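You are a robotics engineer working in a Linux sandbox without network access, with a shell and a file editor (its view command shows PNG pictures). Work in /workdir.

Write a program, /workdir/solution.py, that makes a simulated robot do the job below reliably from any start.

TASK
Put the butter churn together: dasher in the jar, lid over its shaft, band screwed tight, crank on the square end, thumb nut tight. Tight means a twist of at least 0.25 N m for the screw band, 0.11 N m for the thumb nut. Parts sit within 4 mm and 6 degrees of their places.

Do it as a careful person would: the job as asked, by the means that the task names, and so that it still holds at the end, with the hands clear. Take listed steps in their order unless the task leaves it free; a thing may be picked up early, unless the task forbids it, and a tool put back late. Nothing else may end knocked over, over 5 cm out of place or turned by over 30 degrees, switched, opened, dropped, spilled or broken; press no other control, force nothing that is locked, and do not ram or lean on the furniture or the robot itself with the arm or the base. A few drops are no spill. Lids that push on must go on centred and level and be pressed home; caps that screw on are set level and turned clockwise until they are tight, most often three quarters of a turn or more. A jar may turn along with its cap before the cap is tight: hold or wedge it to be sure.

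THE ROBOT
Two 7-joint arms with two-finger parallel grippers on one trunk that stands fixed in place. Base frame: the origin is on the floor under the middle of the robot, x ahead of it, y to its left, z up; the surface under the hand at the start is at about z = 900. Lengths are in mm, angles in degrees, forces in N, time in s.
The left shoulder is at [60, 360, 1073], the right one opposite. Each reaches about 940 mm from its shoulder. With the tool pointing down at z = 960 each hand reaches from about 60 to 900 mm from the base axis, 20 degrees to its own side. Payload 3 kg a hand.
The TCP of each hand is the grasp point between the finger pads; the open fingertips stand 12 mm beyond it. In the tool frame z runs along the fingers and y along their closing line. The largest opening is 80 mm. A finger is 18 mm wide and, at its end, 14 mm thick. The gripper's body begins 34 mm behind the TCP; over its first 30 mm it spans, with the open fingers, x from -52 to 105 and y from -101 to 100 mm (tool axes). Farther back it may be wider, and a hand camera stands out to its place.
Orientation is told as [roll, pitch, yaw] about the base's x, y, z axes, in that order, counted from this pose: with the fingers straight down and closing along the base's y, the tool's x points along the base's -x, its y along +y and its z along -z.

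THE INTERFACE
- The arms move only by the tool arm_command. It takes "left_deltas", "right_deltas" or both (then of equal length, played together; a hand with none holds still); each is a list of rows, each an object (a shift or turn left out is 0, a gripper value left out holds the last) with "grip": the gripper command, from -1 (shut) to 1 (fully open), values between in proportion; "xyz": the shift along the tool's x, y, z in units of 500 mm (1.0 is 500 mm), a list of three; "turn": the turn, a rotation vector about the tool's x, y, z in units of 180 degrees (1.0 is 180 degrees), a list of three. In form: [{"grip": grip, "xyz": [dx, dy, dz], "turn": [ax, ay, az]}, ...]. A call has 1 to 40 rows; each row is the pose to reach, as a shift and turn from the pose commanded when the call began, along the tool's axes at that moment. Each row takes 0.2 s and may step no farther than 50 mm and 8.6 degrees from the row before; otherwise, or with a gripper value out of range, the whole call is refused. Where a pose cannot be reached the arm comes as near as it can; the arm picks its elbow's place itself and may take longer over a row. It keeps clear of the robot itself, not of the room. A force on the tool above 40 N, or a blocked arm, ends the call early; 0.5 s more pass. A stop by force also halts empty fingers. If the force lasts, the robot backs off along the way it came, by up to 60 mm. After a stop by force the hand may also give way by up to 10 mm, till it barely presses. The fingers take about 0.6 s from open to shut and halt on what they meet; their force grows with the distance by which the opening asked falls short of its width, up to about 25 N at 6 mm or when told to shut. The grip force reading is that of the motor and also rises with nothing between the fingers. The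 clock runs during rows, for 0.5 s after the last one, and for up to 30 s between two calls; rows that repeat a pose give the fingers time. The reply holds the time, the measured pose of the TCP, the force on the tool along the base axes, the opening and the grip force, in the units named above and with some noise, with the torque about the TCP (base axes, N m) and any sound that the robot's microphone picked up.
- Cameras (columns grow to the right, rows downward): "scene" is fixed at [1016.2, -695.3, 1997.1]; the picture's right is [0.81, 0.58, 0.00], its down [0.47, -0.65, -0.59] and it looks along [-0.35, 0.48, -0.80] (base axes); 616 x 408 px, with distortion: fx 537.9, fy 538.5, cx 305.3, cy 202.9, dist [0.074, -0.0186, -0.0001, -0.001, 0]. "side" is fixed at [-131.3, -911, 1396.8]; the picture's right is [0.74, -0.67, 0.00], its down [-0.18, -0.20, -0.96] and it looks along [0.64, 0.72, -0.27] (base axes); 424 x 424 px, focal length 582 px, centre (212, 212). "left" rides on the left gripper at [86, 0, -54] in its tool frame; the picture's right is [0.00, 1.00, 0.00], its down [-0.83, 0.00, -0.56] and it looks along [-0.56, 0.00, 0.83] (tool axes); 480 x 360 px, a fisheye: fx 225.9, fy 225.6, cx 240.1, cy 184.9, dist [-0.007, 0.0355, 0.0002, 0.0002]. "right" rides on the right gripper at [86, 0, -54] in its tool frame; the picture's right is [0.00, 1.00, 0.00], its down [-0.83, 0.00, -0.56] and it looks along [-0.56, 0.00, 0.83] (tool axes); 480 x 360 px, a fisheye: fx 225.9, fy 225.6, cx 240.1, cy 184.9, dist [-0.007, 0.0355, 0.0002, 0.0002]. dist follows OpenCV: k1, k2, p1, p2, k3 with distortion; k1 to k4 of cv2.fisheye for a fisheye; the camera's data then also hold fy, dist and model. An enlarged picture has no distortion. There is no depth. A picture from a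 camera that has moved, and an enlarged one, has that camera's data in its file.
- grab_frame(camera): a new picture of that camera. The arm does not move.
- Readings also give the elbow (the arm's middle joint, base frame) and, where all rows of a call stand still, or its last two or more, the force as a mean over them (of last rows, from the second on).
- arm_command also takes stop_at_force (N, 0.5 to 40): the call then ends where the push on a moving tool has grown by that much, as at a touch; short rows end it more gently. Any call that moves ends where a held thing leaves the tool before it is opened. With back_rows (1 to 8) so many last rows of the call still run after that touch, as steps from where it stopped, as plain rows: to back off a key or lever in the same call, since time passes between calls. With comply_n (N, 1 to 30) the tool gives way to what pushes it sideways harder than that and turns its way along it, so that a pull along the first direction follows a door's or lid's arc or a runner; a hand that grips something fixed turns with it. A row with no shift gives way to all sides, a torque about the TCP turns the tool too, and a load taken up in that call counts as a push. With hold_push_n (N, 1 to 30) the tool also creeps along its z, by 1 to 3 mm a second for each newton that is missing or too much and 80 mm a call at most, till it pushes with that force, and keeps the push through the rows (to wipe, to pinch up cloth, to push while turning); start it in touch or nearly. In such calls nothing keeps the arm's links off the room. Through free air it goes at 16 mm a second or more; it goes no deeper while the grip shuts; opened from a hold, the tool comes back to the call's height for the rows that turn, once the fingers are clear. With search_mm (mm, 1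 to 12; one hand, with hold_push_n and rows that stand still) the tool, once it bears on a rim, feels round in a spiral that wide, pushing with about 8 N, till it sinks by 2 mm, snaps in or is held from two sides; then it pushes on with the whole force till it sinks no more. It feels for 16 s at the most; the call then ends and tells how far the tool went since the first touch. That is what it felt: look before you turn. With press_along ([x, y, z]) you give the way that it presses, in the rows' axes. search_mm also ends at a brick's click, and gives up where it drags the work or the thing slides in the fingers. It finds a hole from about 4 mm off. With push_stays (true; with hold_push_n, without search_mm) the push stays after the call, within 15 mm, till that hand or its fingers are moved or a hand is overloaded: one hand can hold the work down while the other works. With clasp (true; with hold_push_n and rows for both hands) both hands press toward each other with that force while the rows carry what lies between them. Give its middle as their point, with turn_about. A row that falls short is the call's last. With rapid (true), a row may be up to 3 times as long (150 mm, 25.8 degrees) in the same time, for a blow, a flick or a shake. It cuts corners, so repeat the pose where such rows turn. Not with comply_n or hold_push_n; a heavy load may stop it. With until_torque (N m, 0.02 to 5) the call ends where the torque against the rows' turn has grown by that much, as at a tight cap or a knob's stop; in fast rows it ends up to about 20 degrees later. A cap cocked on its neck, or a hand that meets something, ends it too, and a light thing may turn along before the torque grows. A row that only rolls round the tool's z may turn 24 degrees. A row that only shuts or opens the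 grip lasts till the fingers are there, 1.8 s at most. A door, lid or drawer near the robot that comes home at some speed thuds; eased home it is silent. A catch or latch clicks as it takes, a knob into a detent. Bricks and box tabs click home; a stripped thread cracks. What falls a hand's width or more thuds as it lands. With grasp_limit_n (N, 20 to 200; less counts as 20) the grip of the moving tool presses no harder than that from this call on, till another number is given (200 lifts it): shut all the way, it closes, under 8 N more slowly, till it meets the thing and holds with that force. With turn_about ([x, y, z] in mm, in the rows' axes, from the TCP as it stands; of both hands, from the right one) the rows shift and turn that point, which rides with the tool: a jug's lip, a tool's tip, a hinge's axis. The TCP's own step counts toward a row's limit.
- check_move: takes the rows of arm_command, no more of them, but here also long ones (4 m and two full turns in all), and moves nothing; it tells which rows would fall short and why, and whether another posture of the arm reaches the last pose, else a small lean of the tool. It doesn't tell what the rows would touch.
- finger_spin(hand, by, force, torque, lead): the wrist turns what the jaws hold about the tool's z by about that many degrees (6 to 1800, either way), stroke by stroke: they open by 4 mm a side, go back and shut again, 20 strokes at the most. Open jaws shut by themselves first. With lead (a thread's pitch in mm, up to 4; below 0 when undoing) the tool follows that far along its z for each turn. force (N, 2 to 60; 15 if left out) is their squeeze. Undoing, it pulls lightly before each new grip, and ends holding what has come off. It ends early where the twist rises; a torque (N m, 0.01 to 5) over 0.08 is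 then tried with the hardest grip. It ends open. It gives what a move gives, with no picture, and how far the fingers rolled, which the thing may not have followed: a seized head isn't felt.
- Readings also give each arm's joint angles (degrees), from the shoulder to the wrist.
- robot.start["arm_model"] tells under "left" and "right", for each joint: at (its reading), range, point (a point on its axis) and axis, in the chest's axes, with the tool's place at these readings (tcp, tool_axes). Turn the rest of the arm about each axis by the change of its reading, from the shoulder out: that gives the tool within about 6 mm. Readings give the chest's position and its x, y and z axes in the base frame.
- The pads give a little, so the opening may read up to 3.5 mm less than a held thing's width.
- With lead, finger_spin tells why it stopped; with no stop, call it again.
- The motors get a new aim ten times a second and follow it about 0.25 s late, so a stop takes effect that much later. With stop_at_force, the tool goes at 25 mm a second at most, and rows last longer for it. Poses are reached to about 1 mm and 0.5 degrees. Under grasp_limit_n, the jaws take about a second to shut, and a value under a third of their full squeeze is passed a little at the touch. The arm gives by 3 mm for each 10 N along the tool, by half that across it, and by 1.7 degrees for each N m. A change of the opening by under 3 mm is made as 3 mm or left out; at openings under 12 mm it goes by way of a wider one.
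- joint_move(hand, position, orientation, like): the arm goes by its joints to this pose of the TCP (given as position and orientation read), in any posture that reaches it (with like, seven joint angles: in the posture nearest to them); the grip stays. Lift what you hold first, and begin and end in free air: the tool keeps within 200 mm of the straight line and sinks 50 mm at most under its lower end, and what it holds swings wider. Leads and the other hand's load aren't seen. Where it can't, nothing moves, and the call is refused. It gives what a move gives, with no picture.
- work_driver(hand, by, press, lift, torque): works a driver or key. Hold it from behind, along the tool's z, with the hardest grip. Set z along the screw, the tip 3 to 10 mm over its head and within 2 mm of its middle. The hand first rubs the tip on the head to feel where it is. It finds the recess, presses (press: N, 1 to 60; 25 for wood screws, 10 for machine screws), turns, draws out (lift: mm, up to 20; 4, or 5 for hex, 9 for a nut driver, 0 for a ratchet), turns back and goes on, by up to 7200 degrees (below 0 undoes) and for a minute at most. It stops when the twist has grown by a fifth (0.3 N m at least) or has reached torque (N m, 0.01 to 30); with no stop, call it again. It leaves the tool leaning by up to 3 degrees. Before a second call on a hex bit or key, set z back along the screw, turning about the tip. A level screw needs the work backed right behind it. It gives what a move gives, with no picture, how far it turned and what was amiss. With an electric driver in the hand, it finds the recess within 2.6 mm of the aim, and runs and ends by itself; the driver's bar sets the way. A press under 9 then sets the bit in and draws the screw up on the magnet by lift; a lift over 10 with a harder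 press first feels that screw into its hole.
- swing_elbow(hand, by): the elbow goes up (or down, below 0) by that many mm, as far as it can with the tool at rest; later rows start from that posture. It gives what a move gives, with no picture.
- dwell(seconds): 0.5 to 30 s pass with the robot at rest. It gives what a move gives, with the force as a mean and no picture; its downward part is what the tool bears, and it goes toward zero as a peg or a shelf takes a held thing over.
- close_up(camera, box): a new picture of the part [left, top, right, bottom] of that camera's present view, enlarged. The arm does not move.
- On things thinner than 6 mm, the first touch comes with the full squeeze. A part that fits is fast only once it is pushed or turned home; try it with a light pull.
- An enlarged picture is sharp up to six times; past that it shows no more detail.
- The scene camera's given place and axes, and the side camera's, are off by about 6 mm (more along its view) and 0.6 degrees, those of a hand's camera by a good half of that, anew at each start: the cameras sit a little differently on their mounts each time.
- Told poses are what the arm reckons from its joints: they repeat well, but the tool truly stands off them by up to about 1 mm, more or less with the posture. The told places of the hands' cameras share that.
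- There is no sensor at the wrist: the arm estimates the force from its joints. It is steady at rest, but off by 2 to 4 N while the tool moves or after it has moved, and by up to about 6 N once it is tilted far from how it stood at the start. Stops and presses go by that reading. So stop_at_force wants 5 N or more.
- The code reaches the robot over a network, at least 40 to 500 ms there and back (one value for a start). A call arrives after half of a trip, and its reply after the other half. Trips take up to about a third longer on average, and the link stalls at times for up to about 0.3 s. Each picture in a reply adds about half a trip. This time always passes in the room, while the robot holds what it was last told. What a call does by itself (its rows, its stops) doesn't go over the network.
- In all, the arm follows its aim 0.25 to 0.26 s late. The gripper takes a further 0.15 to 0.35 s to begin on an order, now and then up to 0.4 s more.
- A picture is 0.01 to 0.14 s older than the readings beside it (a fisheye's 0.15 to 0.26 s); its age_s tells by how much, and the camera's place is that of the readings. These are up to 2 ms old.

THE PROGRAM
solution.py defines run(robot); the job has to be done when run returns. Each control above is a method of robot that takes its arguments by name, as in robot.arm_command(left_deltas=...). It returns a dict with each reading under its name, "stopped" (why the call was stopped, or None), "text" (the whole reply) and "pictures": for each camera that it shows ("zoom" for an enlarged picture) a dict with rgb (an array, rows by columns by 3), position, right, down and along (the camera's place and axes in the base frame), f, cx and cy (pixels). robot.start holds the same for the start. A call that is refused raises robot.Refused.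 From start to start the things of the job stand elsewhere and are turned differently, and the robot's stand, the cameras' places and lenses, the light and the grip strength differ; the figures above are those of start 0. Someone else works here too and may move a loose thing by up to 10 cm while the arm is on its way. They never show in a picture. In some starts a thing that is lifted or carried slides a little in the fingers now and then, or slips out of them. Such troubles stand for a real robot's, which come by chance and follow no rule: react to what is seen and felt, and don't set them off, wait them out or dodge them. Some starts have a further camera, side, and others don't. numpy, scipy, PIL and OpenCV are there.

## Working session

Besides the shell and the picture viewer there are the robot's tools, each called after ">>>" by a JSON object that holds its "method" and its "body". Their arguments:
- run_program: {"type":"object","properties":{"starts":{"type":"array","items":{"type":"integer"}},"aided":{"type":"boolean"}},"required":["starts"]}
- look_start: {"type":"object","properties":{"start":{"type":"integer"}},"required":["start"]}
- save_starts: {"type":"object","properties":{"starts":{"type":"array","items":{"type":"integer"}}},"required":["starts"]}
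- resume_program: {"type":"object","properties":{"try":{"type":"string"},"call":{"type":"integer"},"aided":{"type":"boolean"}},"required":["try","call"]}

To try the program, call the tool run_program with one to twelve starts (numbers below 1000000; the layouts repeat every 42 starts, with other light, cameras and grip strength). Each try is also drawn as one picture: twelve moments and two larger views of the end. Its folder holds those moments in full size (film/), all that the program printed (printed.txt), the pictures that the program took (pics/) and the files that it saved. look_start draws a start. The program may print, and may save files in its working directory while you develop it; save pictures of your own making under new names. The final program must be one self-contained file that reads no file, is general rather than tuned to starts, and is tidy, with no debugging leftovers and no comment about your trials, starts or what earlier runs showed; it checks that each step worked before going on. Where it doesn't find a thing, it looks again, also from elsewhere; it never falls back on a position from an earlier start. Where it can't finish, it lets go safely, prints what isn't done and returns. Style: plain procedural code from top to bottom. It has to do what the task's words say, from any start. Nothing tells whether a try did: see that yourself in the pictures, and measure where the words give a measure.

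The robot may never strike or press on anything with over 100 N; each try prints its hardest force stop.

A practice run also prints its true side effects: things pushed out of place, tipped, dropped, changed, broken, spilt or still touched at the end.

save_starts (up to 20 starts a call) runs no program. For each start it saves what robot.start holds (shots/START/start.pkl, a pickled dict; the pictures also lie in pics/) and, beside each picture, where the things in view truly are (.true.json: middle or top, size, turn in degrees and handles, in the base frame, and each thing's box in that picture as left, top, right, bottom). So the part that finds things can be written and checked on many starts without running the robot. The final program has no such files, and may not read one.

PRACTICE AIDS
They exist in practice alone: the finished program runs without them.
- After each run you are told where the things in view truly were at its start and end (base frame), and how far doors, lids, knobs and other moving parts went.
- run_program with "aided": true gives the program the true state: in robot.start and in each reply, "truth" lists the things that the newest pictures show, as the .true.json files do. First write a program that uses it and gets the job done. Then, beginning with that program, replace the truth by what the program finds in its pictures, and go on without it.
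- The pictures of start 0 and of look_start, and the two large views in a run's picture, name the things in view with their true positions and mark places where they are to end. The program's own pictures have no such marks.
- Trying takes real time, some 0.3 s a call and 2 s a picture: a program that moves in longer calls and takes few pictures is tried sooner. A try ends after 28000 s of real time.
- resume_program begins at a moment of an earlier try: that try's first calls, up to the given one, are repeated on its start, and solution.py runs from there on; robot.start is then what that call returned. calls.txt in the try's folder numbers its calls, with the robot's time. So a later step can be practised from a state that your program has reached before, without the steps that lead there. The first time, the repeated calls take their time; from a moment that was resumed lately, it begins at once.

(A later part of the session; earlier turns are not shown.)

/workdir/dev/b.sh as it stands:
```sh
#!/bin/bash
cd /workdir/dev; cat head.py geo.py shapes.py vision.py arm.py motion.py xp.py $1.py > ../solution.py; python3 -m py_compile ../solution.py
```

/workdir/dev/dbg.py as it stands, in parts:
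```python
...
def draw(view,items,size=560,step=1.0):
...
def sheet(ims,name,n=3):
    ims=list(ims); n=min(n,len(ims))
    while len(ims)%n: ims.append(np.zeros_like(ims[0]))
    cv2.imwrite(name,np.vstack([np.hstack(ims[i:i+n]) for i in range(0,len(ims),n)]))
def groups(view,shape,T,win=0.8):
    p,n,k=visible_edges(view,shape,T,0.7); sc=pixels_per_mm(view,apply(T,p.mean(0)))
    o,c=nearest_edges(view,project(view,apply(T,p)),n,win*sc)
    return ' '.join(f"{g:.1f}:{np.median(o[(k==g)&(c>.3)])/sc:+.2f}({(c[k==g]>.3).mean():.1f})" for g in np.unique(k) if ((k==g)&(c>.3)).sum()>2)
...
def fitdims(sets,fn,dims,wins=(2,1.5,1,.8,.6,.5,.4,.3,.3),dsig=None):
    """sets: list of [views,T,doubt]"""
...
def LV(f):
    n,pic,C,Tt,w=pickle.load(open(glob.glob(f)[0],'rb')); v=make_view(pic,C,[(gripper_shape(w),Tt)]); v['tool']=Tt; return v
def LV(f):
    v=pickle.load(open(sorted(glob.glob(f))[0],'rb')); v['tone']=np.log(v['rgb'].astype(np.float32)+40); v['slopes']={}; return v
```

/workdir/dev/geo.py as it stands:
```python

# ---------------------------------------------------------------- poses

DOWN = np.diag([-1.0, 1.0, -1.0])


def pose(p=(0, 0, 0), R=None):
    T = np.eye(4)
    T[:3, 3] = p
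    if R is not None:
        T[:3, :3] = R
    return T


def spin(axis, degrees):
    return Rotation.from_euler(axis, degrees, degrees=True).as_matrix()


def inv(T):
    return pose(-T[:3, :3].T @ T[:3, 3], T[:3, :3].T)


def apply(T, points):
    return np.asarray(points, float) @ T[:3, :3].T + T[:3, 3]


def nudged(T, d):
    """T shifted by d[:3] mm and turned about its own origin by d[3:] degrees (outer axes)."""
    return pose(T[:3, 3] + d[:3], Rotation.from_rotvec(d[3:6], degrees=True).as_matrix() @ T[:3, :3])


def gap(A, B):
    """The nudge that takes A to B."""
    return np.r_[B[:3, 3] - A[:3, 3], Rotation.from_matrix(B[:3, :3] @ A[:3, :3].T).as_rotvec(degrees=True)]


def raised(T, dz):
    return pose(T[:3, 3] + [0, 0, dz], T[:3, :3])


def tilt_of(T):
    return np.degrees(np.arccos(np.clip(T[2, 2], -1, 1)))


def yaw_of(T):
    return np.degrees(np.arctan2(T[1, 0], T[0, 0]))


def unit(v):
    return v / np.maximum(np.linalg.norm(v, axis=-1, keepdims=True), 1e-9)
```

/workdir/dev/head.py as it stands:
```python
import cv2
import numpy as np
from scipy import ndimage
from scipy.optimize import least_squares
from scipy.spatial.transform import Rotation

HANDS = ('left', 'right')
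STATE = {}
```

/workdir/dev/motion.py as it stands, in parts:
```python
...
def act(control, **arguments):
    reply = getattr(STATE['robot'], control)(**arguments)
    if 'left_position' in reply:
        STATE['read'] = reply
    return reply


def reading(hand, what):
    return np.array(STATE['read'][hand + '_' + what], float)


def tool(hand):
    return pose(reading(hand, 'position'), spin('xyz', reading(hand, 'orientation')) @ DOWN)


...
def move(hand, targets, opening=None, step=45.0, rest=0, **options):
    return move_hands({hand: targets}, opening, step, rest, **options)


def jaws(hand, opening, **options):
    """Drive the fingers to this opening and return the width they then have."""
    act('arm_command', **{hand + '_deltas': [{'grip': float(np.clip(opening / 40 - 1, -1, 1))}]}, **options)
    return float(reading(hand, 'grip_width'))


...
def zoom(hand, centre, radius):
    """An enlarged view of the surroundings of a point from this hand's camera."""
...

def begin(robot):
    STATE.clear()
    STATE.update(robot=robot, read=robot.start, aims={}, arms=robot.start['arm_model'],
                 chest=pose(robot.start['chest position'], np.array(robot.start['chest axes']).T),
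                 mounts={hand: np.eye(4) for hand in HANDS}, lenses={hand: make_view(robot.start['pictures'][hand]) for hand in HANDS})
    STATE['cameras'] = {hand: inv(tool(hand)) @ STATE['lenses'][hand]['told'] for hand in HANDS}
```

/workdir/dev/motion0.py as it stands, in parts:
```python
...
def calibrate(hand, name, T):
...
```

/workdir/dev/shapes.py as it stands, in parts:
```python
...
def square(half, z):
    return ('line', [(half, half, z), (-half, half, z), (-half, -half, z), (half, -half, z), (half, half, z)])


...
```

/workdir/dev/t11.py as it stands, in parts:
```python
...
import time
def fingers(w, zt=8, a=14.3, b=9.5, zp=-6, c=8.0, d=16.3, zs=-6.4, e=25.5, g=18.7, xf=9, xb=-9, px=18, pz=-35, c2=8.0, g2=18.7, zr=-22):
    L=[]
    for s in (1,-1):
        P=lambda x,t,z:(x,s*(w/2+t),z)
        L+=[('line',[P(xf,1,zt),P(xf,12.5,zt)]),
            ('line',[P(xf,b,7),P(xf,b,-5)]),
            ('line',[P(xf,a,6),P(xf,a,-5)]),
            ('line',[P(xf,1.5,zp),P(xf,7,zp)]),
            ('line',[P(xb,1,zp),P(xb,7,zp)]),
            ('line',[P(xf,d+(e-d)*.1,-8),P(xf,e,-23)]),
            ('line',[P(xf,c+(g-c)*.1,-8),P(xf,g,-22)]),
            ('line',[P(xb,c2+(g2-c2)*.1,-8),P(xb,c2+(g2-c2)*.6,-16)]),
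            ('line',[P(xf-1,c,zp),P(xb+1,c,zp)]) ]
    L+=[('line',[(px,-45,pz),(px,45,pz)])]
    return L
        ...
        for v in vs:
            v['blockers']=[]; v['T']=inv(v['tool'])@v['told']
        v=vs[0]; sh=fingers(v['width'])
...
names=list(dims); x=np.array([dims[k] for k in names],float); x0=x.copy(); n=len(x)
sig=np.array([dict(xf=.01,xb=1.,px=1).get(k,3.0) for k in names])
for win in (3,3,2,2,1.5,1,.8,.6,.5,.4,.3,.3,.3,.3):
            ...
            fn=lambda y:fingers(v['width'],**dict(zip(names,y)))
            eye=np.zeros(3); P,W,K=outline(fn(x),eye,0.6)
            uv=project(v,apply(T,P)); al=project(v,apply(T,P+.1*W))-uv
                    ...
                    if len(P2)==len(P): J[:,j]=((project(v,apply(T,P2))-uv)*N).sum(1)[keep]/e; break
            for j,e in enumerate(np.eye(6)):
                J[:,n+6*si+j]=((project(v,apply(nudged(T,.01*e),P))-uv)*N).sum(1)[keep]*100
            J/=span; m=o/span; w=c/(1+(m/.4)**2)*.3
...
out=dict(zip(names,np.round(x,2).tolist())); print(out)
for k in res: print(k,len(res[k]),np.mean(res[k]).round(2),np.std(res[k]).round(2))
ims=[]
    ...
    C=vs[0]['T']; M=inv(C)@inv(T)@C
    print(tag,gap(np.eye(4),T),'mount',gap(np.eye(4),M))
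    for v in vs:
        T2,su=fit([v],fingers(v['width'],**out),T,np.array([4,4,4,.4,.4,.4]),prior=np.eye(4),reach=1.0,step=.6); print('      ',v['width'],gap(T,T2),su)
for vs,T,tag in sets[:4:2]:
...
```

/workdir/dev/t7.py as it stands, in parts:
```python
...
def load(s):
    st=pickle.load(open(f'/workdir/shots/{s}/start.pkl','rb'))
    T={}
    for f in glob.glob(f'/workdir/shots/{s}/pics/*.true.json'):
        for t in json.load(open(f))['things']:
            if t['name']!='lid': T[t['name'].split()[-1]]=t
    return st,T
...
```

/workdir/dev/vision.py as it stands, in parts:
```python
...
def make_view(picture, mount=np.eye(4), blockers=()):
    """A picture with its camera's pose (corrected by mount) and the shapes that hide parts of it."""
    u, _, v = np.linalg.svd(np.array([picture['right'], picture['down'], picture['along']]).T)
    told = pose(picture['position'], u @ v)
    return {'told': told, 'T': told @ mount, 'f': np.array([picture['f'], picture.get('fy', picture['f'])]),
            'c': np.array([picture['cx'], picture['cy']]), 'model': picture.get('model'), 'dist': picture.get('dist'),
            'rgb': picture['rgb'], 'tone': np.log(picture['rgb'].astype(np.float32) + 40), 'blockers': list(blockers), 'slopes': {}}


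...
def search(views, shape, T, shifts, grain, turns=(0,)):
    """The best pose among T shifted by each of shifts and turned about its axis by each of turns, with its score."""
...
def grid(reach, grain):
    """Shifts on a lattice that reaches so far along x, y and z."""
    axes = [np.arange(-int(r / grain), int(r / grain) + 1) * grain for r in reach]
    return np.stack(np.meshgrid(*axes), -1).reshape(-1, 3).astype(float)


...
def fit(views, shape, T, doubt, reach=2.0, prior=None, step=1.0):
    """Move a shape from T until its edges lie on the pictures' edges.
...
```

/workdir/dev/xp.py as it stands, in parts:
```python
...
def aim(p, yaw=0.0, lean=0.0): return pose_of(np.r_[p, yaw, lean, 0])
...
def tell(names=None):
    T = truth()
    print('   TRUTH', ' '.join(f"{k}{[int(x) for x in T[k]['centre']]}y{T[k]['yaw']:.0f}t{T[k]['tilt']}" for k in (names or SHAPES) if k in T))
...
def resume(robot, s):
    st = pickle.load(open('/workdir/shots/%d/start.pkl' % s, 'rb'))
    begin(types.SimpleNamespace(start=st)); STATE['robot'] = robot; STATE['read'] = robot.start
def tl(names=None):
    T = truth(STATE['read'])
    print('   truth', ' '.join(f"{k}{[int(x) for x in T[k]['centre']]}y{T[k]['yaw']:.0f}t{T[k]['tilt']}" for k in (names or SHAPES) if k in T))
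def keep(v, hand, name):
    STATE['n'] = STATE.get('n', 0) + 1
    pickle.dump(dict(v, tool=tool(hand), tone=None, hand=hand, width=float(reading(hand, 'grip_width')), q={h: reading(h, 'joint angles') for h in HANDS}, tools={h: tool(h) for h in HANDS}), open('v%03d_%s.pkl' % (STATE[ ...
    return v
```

View /workdir/v/a.png

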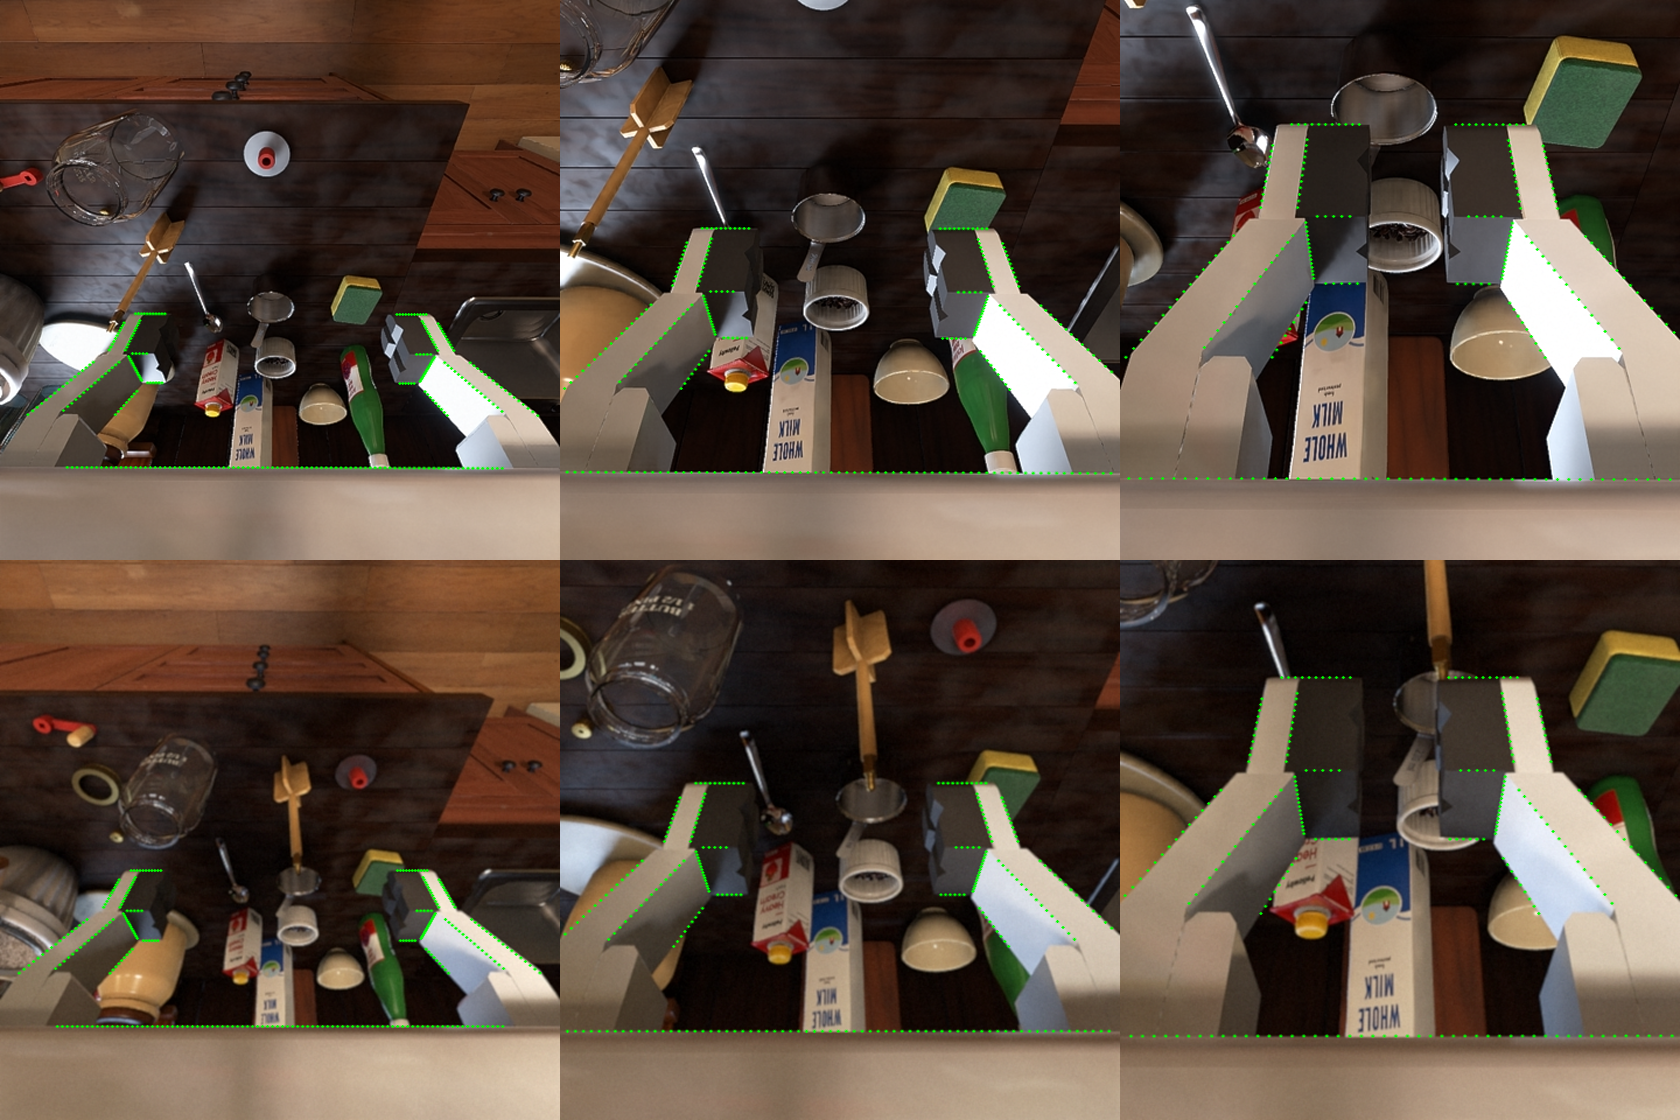

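```bash
cd /workdir/dev; python3 - <<'EOF'
s=open('t11.py').read()
s=s.replace("c2=8.0, g2=18.7, zr=-22):","c2=8.0, g2=18.7, zr=-22, du=0, dv=0, bias=0):")
s=s.replace("zt=8, a=14.3, b=9.5, zp=-6, c=8.0, d=16.3, zs=-6.4, e=25.5, g=18.7, xf=9, xb=-9, px=18, pz=-35, c2=8.0, g2=18.7","zt=9.1, a=14.3, b=9.26, zp=-6, c=8.1, d=15.8, zs=-6.4, e=26.5, g=17.9, xf=9, xb=-9, px=17, pz=-35.4, c2=8.0, g2=16.6")
s=s.replace("dict(xf=.01,xb=1.,px=1)","dict(xf=.01,xb=1.,px=1,zp=.01)")
s=s.replace("            eye=np.zeros(3);","            v.setdefault('c0',v['c'].copy()); v['c']=v['c0']+x[[names.index('du'),names.index('dv')]]\n            eye=np.zeros(3);")
s=s.replace("            for j,e in enumerate(np.eye(6)):\n                J[:,n+6","            J[:,names.index('du')]=N[keep,0]; J[:,names.index('dv')]=N[keep,1]\n            for j,e in enumerate(np.eye(6)):\n                J[:,n+6")
open('t12.py','w').write(s)
EOF
python3 t12.py | awk 'NR==1 || NR>20' | head -32; python3 - <<'EOF'
import pickle,glob
for f in sorted(glob.glob('/workdir/runs/017_start0/v*fingers*')):
    v=pickle.load(open(f,'rb')); print(v['rgb'].shape,v['f'],v['c'],v['model'])
EOF
cat ../runs/017_start0/pics/*zoom*.json | head -c 1500
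```

```text
{'zt': 9.13, 'a': 14.34, 'b': 9.28, 'zp': -6.0, 'c': 8.11, 'd': 15.67, 'e': 26.43, 'g': 17.77, 'xf': 9.0, 'xb': -8.87, 'px': 16.2, 'pz': -35.18, 'c2': 7.81, 'g2': 16.42, 'du': -0.56, 'dv': -0.56, 'bias': 0.0}
(0, 'left') [-1.83  1.52  0.01 -0.12 -0.02  0.07] mount [-1.52 -1.46 -1.06  0.02 -0.06 -0.13]
       79.9 [ 0.05 -0.03 -0.14 -0.02 -0.3  -0.04] 0.94768524
       40.0 [-0.05  0.    0.01  0.   -0.02  0.05] 0.9436499
       11.9 [-0.04  0.01  0.07  0.02  0.14  0.01] 0.92483056
(0, 'right') [-0.46 -1.14  0.32 -0.14 -0.14  0.01] mount [ 1.26  0.03 -0.63  0.14 -0.11 -0.09]
       79.9 [ 0.05 -0.03 -0.08 -0.   -0.22  0.02] 0.9351184
       40.0 [-0.06  0.08 -0.02  0.02 -0.09  0.02] 0.90394425
       11.9 [-0.01 -0.03  0.03 -0.02  0.06  0.03] 0.9001517
(2, 'left') [-0.09 -0.02  0.17  0.03  0.07 -0.1 ] mount [ 0.14 -0.1  -0.14 -0.07 -0.03  0.1 ]
       80.0 [ 0.08  0.11 -0.08  0.03 -0.21 -0.  ] 0.88364863
       40.0 [ 0.02  0.03 -0.04  0.03 -0.11  0.07] 0.89697677
       12.0 [-0.08 -0.03  0.15  0.02  0.32  0.07] 0.9170028
(2, 'right') [-3.59  0.24  0.05 -0.   -0.03  0.05] mount [-0.31 -2.9  -2.08  0.03  0.03 -0.04]
       80.0 [ 0.1  -0.08 -0.11 -0.04 -0.26 -0.1 ] 0.9131082
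       40.0 [-0.02  0.   -0.02  0.03 -0.07  0.05] 0.90407526
       12.0 [-0.15  0.01  0.12  0.02  0.19  0.02] 0.8605225
(5, 'left') [ 1.65  2.42 -1.26  0.1  -0.18  0.09] mount [-2.63  0.95  1.85  0.18  0.13 -0.02]
       79.9 [ 0.05  0.02 -0.09  0.02 -0.3   0.06] 0.90182537
       40.0 [-0.06 -0.01  0.02  0.02  0.    0.07] 0.8752857
       11.8 [ 0.07  0.01 -0.07  0.02 -0.07 -0.07] 0.85825336
(5, 'right') [-0.03  2.61 -1.22  0.1  -0.02 -0.05] mount [-2.63 -0.69  0.98  0.02  0.06  0.1 ]
       79.9 [-0.    0.04 -0.14  0.01 -0.25 -0.04] 0.81964284
       40.0 [-0.1   0.01  0.08  0.02  0.08 -0.  ] 0.8542174
       11.8 [ 0.06 -0.03 -0.02  0.09 -0.03  0.19] 0.8491324
(8, 'left') [ 4.78  0.5  -3.94 -0.26  0.02  0.07] mount [-0.38  1.71  5.96 -0.02 -0.17 -0.2 ]
       80.0 [ 0.06  0.05 -0.12 -0.01 -0.31  0.06] 0.8791057
       40.0 [ 0.02  0.06 -0.06 -0.   -0.14  0.  ] 0.86263007
       12.0 [-0.06 -0.03  0.1   0.05  0.21  0.15] 0.88916063
(8, 'right') [ 0.82 -0.68 -0.01  0.14 -0.03  0.01] mount [0.53 0.72 0.45 0.03 0.13 0.07]
       80.0 [ 0.25 -0.03 -0.09 -0.03 -0.11 -0.14] 0.8046496
       40.0 [ 0.08 -0.   -0.02  0.05 -0.06 -0.04] 0.8416661
(480, 480, 3) [231.6 231.6] [235.6 195.8] None
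(480, 480, 3) [230.6 230.6] [234.6 196.8] None
(480, 480, 3) [368.1 368.1] [236.   79.4] None
(480, 480, 3) [367.9 367.9] [233.4  79.1] None
(480, 480, 3) [534.5 534.5] [235.2 -62.2] None
(480, 480, 3) [530.9 530.9] [233.4 -59.5] None
{"position": [552.7, 159.5, 1263.3], "right": [0.0005, 1.0, 0.0005], "down": [0.8271, -0.0008, 0.5622], "along": [0.5622, 0.0002, -0.8271], "f": 231.6, "cx": 235.6, "cy": 195.8, "age_s": 0.208}{"position": [553.0, -160.5, 1262.7], "right": [0.0013, 1.0, -0.0002], "down": [0.8271, -0.0009, 0.5621], "along": [0.5621, -0.0009, -0.8271], "f": 230.6, "cx": 234.6, "cy": 196.8, "age_s": 0.179}{"position": [552.7, 159.5, 1263.3], "right": [0.0005, 1.0, 0.0005], "down": [0.8271, -0.0008, 0.5622], "along": [0.5622, 0.0002, -0.8271], "f": 368.1, "cx": 236.0, "cy": 79.4, "age_s": 0.213}{"position": [553.0, -160.4, 1262.7], "right": [0.0013, 1.0, -0.0002], "down": [0.8271, -0.0009, 0.5621], "along": [0.5621, -0.0009, -0.8271], "f": 367.9, "cx": 233.4, "cy": 79.1, "age_s": 0.178}{"position": [552.7, 159.5, 1263.3], "right": [0.0005, 1.0, 0.0006], "down": [0.8271, -0.0008, 0.5622], "along": [0.5622, 0.0002, -0.8271], "f": 534.5, "cx": 235.2, "cy": -62.2, "age_s": 0.215}{"position": [553.0, -160.5, 1262.7], "right": [0.0013, 1.0, -0.0002], "down": [0.8271, -0.0009, 0.5621], "along": [0.5621, -0.0009, -0.8271], "f": 530.9, "cx": 233.4, "cy": -59.5, "age_s": 0.199}
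```

```bash
cd /workdir/dev; for p in 0.5 1 2; do python3 - <<EOF
s=open('t12.py').read()
s=s.replace("v['blockers']=[]; v['T']=","v['tone']=((v['rgb'].astype(np.float32)+10)/80)**$p/$p*.7; v['blockers']=[]; v['T']=")
s=s.replace("print('      ',v['width'],gap(T,T2),su)","D.setdefault(round(v['width']/10),[]).append(gap(T,T2))").replace("ims=[]\n","ims=[]; D={}\n")
s=s.replace("    print(tag,gap(np.eye(4),T),'mount',gap(np.eye(4),M))\n","")
s=s.replace("for k in res: print(k,len(res[k]),np.mean(res[k]).round(2),np.std(res[k]).round(2))","print(np.array([np.std(res[k]) for k in res]))")
s+="\nfor k in D: print(k,np.mean(D[k],0),np.std(D[k],0))\nprint(np.mean([gap(np.eye(4),T) for _,T,_ in sets],0))"
exec(s)
EOF
done
```

```text
{'zt': 9.13, 'a': 14.33, 'b': 9.29, 'zp': -6.0, 'c': 8.11, 'd': 15.65, 'e': 26.42, 'g': 17.77, 'xf': 9.0, 'xb': -8.84, 'px': 16.19, 'pz': -35.17, 'c2': 7.81, 'g2': 16.42, 'du': -0.55, 'dv': -0.54, 'bias': 0.0}
[0.17 0.13 0.11 0.07 0.11 0.16 0.1  0.19 0.1  0.17 0.13 0.14 0.1  0.11 0.15 0.09 0.15 0.11 0.06]
8 [ 0.04 -0.01 -0.09 -0.01 -0.23 -0.03] [0.09 0.08 0.04 0.02 0.06 0.06]
4 [-0.01  0.01 -0.    0.03 -0.04  0.02] [0.07 0.03 0.04 0.02 0.06 0.04]
1 [-0.04 -0.01  0.05  0.03  0.12  0.06] [0.11 0.02 0.07 0.03 0.12 0.07]
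[ 0.32  0.75  0.18  0.02 -0.02  0.  ]
{'zt': 9.11, 'a': 14.29, 'b': 9.32, 'zp': -6.0, 'c': 8.12, 'd': 15.62, 'e': 26.4, 'g': 17.78, 'xf': 9.0, 'xb': -8.78, 'px': 16.19, 'pz': -35.17, 'c2': 7.82, 'g2': 16.42, 'du': -0.55, 'dv': -0.48, 'bias': 0.0}
[0.18 0.12 0.1  0.06 0.08 0.14 0.1  0.17 0.1  0.16 0.12 0.13 0.08 0.09 0.14 0.09 0.14 0.11 0.06]
8 [ 0.04 -0.01 -0.09 -0.01 -0.21 -0.03] [0.08 0.08 0.05 0.03 0.06 0.06]
4 [-0.01  0.01  0.    0.03 -0.02  0.02] [0.07 0.03 0.04 0.02 0.05 0.04]
1 [-0.04 -0.01  0.06  0.03  0.12  0.05] [0.11 0.02 0.07 0.02 0.11 0.06]
[ 0.34  0.75  0.17  0.02 -0.02  0.  ]
{'zt': 9.1, 'a': 14.22, 'b': 9.36, 'zp': -6.0, 'c': 8.12, 'd': 15.57, 'e': 26.36, 'g': 17.81, 'xf': 9.0, 'xb': -8.66, 'px': 16.83, 'pz': -35.37, 'c2': 7.83, 'g2': 16.4, 'du': -0.5, 'dv': -0.34, 'bias': 0.0}
[0.23 0.17 0.17 0.14 0.12 0.13 0.12 0.16 0.22 0.15 0.12 0.16 0.06 0.13 0.12 0.1  0.15 0.2  0.07]
8 [ 0.05  0.02 -0.09 -0.02 -0.18  0.  ] [0.07 0.17 0.05 0.03 0.07 0.13]
4 [-0.    0.04 -0.    0.01 -0.04  0.04] [0.07 0.09 0.04 0.06 0.04 0.08]
1 [-0.08 -0.01  0.1   0.05  0.1   0.04] [0.11 0.03 0.13 0.1  0.08 0.06]
[ 0.43  0.74  0.09 -0.01 -0.01  0.01]
```

```bash
cd /workdir/dev; python3 - <<'EOF'
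s=open('vision.py').read()
s=s.replace("'c': np.array([picture['cx'], picture['cy']]),","'c': np.array([picture['cx'], picture['cy']]) - 0.5,")
open('vision.py','w').write(s)
s=open('shapes.py').read()
s+='''

def finger_edges(width):
    """The edges of the fingers and of the palm that the hand's camera sees, in the tool frame."""
    edges = [((9, 1, 9.1), (9, 12.5, 9.1)), ((9, 9.28, 7), (9, 9.28, -5)), ((9, 14.34, 6), (9, 14.34, -5)),
             ((9, 1.5, -6), (9, 7, -6)), ((-8.87, 1, -6), (-8.87, 7, -6)), ((8, 8.11, -6), (-7.9, 8.11, -6)),
             ((9, 16.75, -8), (9, 26.43, -23)), ((9, 9.08, -8), (9, 17.77, -22)), ((-8.87, 8.67, -8), (-8.87, 12.98, -16))]
    palm = ('line', [(16.2, -45, -35.18), (16.2, 45, -35.18)])
    return [palm] + [('line', [(x, s * (width / 2 + y), z) for x, y, z in edge]) for s in (1, -1) for edge in edges]
'''
open('shapes.py','w').write(s)
s=open('motion.py').read()
s=s.replace('''def begin(robot):''','''def calibrate(hand):
    """Find how the hand's camera sits on its mount, from where it sees the fingers."""
    STATE['mounts'][hand] = np.eye(4)
    view = dict(zoom(hand, apply(tool(hand), [0, 0, -3]), 46), blockers=[])
    view['T'] = inv(tool(hand)) @ view['told']
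    shape = finger_edges(reading(hand, 'grip_width'))
    T = search([view], shape, np.eye(4), grid([9, 9, 9], 1), 1)[0]
    T, support = fit([view], shape, T, np.array([4, 4, 4, 0.3, 0.3, 0.3]), prior=np.eye(4), step=0.6)
    STATE['mounts'][hand] = inv(T @ view['T']) @ view['T'] if False else inv(view['T']) @ inv(T) @ view['T']
    return support


def begin(robot):''').replace("inv(T @ view['T']) @ view['T'] if False else ","")
open('motion.py','w').write(s)
EOF
cat > e16.py <<'EOF'
def run(robot):
    resume(robot, 20)
    h = 'right'; act('grab_frame', camera='scene'); tl()
    move(h, raised(tool(h), 100))
    move(h, aim([560, -230, 1180], 20), 40, rest=4)
    for hh in HANDS:
        jaws(hh, 40); act('dwell', seconds=0.5); print(calibrate(hh), gap(np.eye(4), STATE['mounts'][hh]))
    print('old', [gap(np.eye(4), m) for m in pickle.load(open('/workdir/runs/005_start20/mount.pkl', 'rb')).values()])
    pickle.dump(STATE['mounts'], open('mount.pkl', 'wb'))
    jaws(h, 80)
    for name, p, c, r in (('crank', np.array([580.4, -322.5, 900]), [26, 9, 15], 50), ('nut', np.array([527, -127, 900.]), [0, 0, 7], 18)):
        for yaw, dz, lean in ((20, 65, 0), (110, 65, 0), (-50, 65, 0), (20, 90, -25)) if name == 'crank' else ((20, 25, 0), (100, 25, 0), (20, 45, -25)):
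            g = aim(p + [0, 0, dz], yaw, lean)
            move(h, [raised(tool(h), 30), raised(g, 50), g], rest=2)
            keep(zoom(h, p + c, r), h, name)
        move(h, raised(tool(h), 150))
    p = np.array([540, 23, 1104.5])
    for yaw, dz, lean in ((20, 25, 0), (110, 25, 0), (65, 25, 0), (65, 40, -30)):
        g = aim(p + [0, 0, dz], yaw, lean)
        move(h, [pose(np.r_[tool(h)[:2, 3], 1160], tool(h)[:3, :3]), raised(g, 30), g], rest=2)
        keep(zoom(h, p - [0, 0, 15], 22), h, 'tip')
    tell()
EOF
./b.sh e16
```

```text
(no output)
```

>>> {"method": "resume_program", "body": {"try": "016_start20", "call": 248, "aided": true}}

```text
start 20: the program ran to its end; ended at 423 s after 35 calls; force stops 1, the hardest at 40 N; side effects: none; picture: runs/018_start20/film.png
truly, at the start (base frame, mm): churn jar middle [537.0, 13.0, 975.0], turned 52.0 degrees; wooden dasher middle [661.0, 24.0, 999.0], turned 143.0 degrees; churn lid middle [550.0, 129.0, 916.0], turned -97.0 degrees; crank middle [606.0, -314.0, 921.0], turned 20.0 degrees; screw band middle [547.0, -232.0, 908.0], turned 21.0 degrees; thumb nut middle [527.0, -127.0, 907.0], turned 67.0 degrees; measuring cup middle [820.0, 190.0, 926.0], turned -15.0 degrees; sponge middle [800.0, 360.0, 916.0]; mesh strainer middle [770.0, -291.0, 1018.0], turned -38.0 degrees; spoon middle [810.0, 70.0, 909.0], turned 10.0 degrees; lid middle [980.0, 90.0, 1031.0], turned -55.0 degrees; mixing bowl middle [811.0, -324.0, 974.0], turned -90.0 degrees; heavy cream carton middle [980.0, 90.0, 966.0], turned -55.0 degrees; top drawer middle [695.0, 125.0, 778.0], slid to 0.0 (shut 0.0, open 465.0); raisin dish middle [980.0, 210.0, 923.0], turned -90.0 degrees; salt shaker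 middle [766.0, -444.0, 935.0], turned -90.0 degrees
truly, at the end (base frame, mm): churn jar middle [540.0, 23.0, 975.0], turned -179.0 degrees; wooden dasher middle [540.0, 23.0, 1006.0], turned -90.0 degrees; churn lid middle [540.0, 23.0, 1061.0], turned 122.0 degrees; crank middle [606.0, -313.0, 921.0], turned 19.0 degrees; screw band middle [540.0, 23.0, 1046.0], turned 77.0 degrees; thumb nut middle [527.0, -127.0, 907.0], turned 67.0 degrees; measuring cup middle [820.0, 190.0, 926.0], turned -15.0 degrees; spoon middle [810.0, 70.0, 909.0], turned 10.0 degrees; top drawer middle [695.0, 125.0, 778.0], slid to 0.0 (shut 0.0, open 465.0); mesh strainer middle [779.0, -308.0, 1018.0], turned -34.0 degrees
truly, parts that move: top drawer slides from 0 (shut) to 465 (open) mm: 0 at the start, 0 to 0 on the way, 0 at the end; second drawer slides from 0 (shut) to 465 (open) mm: 0 at the start, 0 to 0 on the way, 0 at the end
   truth jar[540, 23, 975]y-179t0 dasher[540, 22, 1006]y-90t0 lid[540, 23, 1061]y122t0 band[540, 23, 1046]y77t0 crank[606, -313, 921]y19t0 nut[527, -127, 907]y67t0
0.8810147 [ 3.   -2.01 -3.75 -0.04  0.19  0.06]
0.88465524 [-2.26  1.13  2.33  0.05  0.05 -0.11]
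old [array([ 2.16, -2.82, -2.69,  0.07,  0.27, -0.08]), array([-2.61,  0.06,  3.39,  0.06,  0.04, -0.33])]
   TRUTH jar[540, 23, 975]y-179t0 dasher[540, 23, 1006]y-90t0 lid[540, 23, 1061]y122t0 band[540, 23, 1046]y77t0 crank[606, -313, 921]y19t0 nut[527, -127, 907]y67t0
```

```bash
cd /workdir/dev; cat > t13.py <<'EOF'
exec(open('/workdir/dev/dbg.py').read())
F=sorted(glob.glob('/workdir/runs/018_start20/v*.pkl'))
sheet([draw(LV(f),[],440) for f in F],'/workdir/v/a.png',4)
EOF
python3 t13.py; grep -n "strainer" ../runs/01[3-6]*/printed.txt | head
```

```text
(no output)
```

View /workdir/v/a.png

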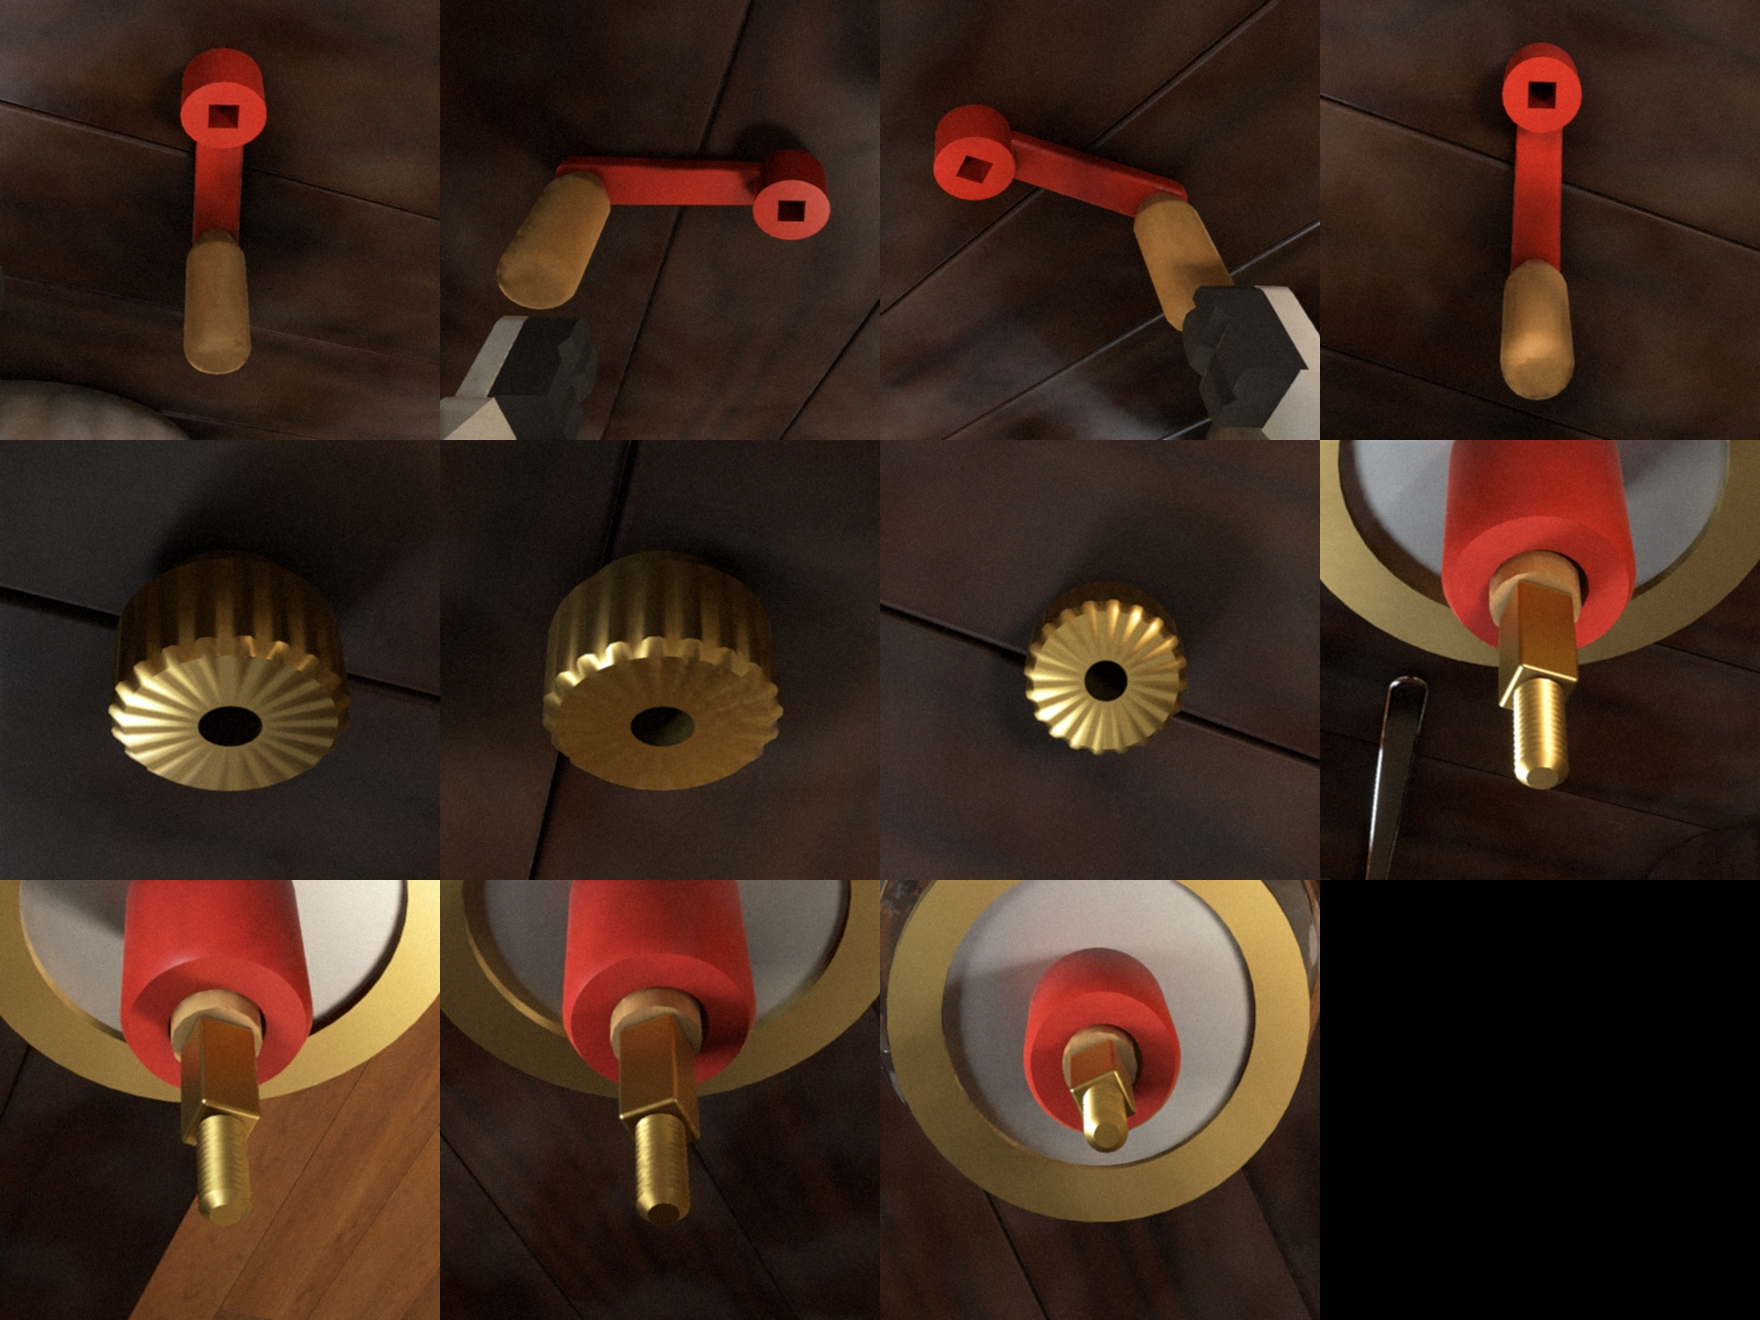

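```bash
cd /workdir/dev; cat > t14.py <<'EOF'
exec(open('/workdir/dev/dbg.py').read())
G=lambda n:[LV(f) for f in sorted(glob.glob(f'/workdir/runs/018_start20/v*{n}.pkl'))]
def crank(r=9.5,h=13.6,q=3.4,aw=5.6,ah=6.5,kx=55.5,kr=8.0,k0=12,k1=39):
    return [('round', 0, 0, r, 0, h, 'tbs'), square(q, h), ('block', 28, 0, 20, aw, 0, ah, ''),
              ('line', [(11, aw, ah), (45, aw, ah)]), ('line', [(11, -aw, ah), (45, -aw, ah)]), ('round', kx, 0, kr, k0, k1, 's')]
def nut(r=10.4,h=14,h2=13.4,q=2.7,b=4,r2=7.45):
    return [('round', 0, 0, r, b, h2, 'tbs'), ('ring', 0, 0, q, h), ('round', 0, 0, r2, 0, b, 'b')]
def tip(tr=2.45,tt=1.5,top=197.5,q=3.15,qz=186.2,sz=172.9,sr=5.0):
    return [('round', 0, 0, tr, qz, top-1, 's'), ('ring', 0, 0, tt, top), ('block', 0, 0, q, q, sz, qz, 'ts'),('round', 0, 0, sr, 170.5, sz, 'ts')]
import inspect
D=lambda f:{k:p.default for k,p in inspect.signature(f).parameters.items()}
ims=[]
for n,f,T,ds in (('crank',crank,pose([580.4,-322.5,900],spin('z',19)),dict(k0=.01,k1=.01)),('nut',nut,pose([527,-127,900]),dict(h=.01)),('tip',tip,pose([540,23,906.7],spin('z',-90)),dict(top=.01))):
    V=G(n)
    T,s=search(V,f(),T,grid([3,3,3],.5),1); print(T[:3,3],s)
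    sets=[[V,T,np.array([3,3,3,0,0,5.])]]
    sh=fitdims(sets,f,D(f),dsig=ds)
    T=sets[0][1]
    for v in V:
        T1,su=fit([v],sh,T,np.array([3,3,0,0,0,5.]),reach=1); print('   ',gap(T,T1),round(su,2),groups(v,sh,T1))
        ims.append(draw(v,[(sh,T1)],440))
sheet(ims,'/workdir/v/a.png',4)
EOF
python3 t14.py
```

```text
[ 580.4 -322.   901. ] 0.7367368133277058
{'r': 10.0, 'h': 14.25, 'q': 3.42, 'aw': 6.42, 'ah': 5.13, 'kx': 55.35, 'kr': 8.59, 'k0': 12.0, 'k1': 39.0}
[array([ 580.31, -322.  ,  901.63])] [np.float64(18.8)]
    [-0.95 -0.07 -0.   -0.   -0.   -0.22] 0.97 0.1:-0.01(1.0) 0.2:+0.09(1.0) 0.3:-0.06(1.0) 1.0:-0.02(1.0) 3.0:+0.11(1.0) 4.0:-0.11(1.0) 5.3:+0.04(1.0)
    [-0.7  -1.38 -0.    0.   -0.   -0.57] 0.92 0.1:-0.03(1.0) 0.2:+0.14(1.0) 0.3:+0.12(1.0) 1.0:+0.04(1.0) 3.0:-0.15(1.0) 4.0:+0.18(1.0) 5.3:+0.14(1.0)
    [ 0.14 -0.09 -0.   -0.   -0.    0.18] 0.96 0.1:+0.01(1.0) 0.2:+0.04(1.0) 0.3:-0.01(1.0) 1.0:-0.02(1.0) 3.0:-0.20(1.0) 4.0:+0.13(1.0) 5.3:+0.06(1.0)
    [-0.01  0.01 -0.   -0.   -0.   -0.2 ] 0.97 0.1:-0.01(1.0) 0.2:+0.02(1.0) 0.3:-0.07(1.0) 1.0:+0.01(1.0) 3.0:-0.01(1.0) 4.0:-0.05(1.0) 5.3:+0.06(1.0)
[ 527.  -126.5  901. ] 0.6133500158545709
{'r': 10.32, 'h': 14.0, 'h2': 13.39, 'q': 2.77, 'b': 3.71, 'r2': 7.64}
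[array([ 527.05, -126.37,  901.21])] [np.float64(-0.0)]
    [-0.03  0.1   0.    0.   -0.   -0.  ] 0.7 0.1:-0.08(1.0) 0.2:-0.03(1.0) 0.3:-0.05(1.0) 1.0:-0.01(1.0) 2.2:+0.04(1.0)
    [-0.85 -1.08  0.    0.    0.   -0.  ] 0.68 0.1:-0.10(1.0) 0.2:-0.05(1.0) 0.3:-0.13(1.0) 1.0:-0.03(1.0) 2.2:+0.04(1.0)
    [ 0.36  0.26  0.   -0.    0.   -0.  ] 0.55 0.1:-0.19(1.0) 0.2:-0.03(1.0) 0.3:-0.19(1.0) 1.0:+0.00(1.0)
[539.5  22.  908.7] 0.49160589461150006
{'tr': 2.51, 'tt': 1.52, 'top': 197.5, 'q': 3.05, 'qz': 186.24, 'sz': 171.92, 'sr': 5.13}
[array([539.29,  22.39, 908.96])] [np.float64(-89.5)]
    [-0.01  0.07  0.   -0.   -0.    0.62] 0.85 0.3:-0.01(1.0) 1.0:+0.02(1.0) 2.1:-0.03(1.0) 2.3:-0.03(1.0) 3.1:-0.12(0.8) 3.3:+0.10(1.0)
    [ 0.11 -0.7  -0.    0.   -0.   -0.09] 0.67 0.3:+0.01(1.0) 1.0:+0.06(0.5) 2.1:+0.03(1.0) 2.3:-0.02(1.0) 3.1:+0.19(1.0) 3.3:+0.09(1.0)
    [-0.06 -0.16 -0.   -0.   -0.    0.95] 0.73 0.3:+0.00(1.0) 1.0:-0.10(1.0) 2.1:+0.11(1.0) 2.3:-0.01(1.0) 3.1:-0.00(1.0) 3.3:+0.06(1.0)
    [ 0.18  0.08  0.   -0.    0.   -1.39] 0.82 0.3:-0.02(1.0) 1.0:+0.04(1.0) 2.1:+0.04(1.0) 2.3:+0.03(1.0) 3.1:-0.08(1.0) 3.3:+0.11(1.0)
```

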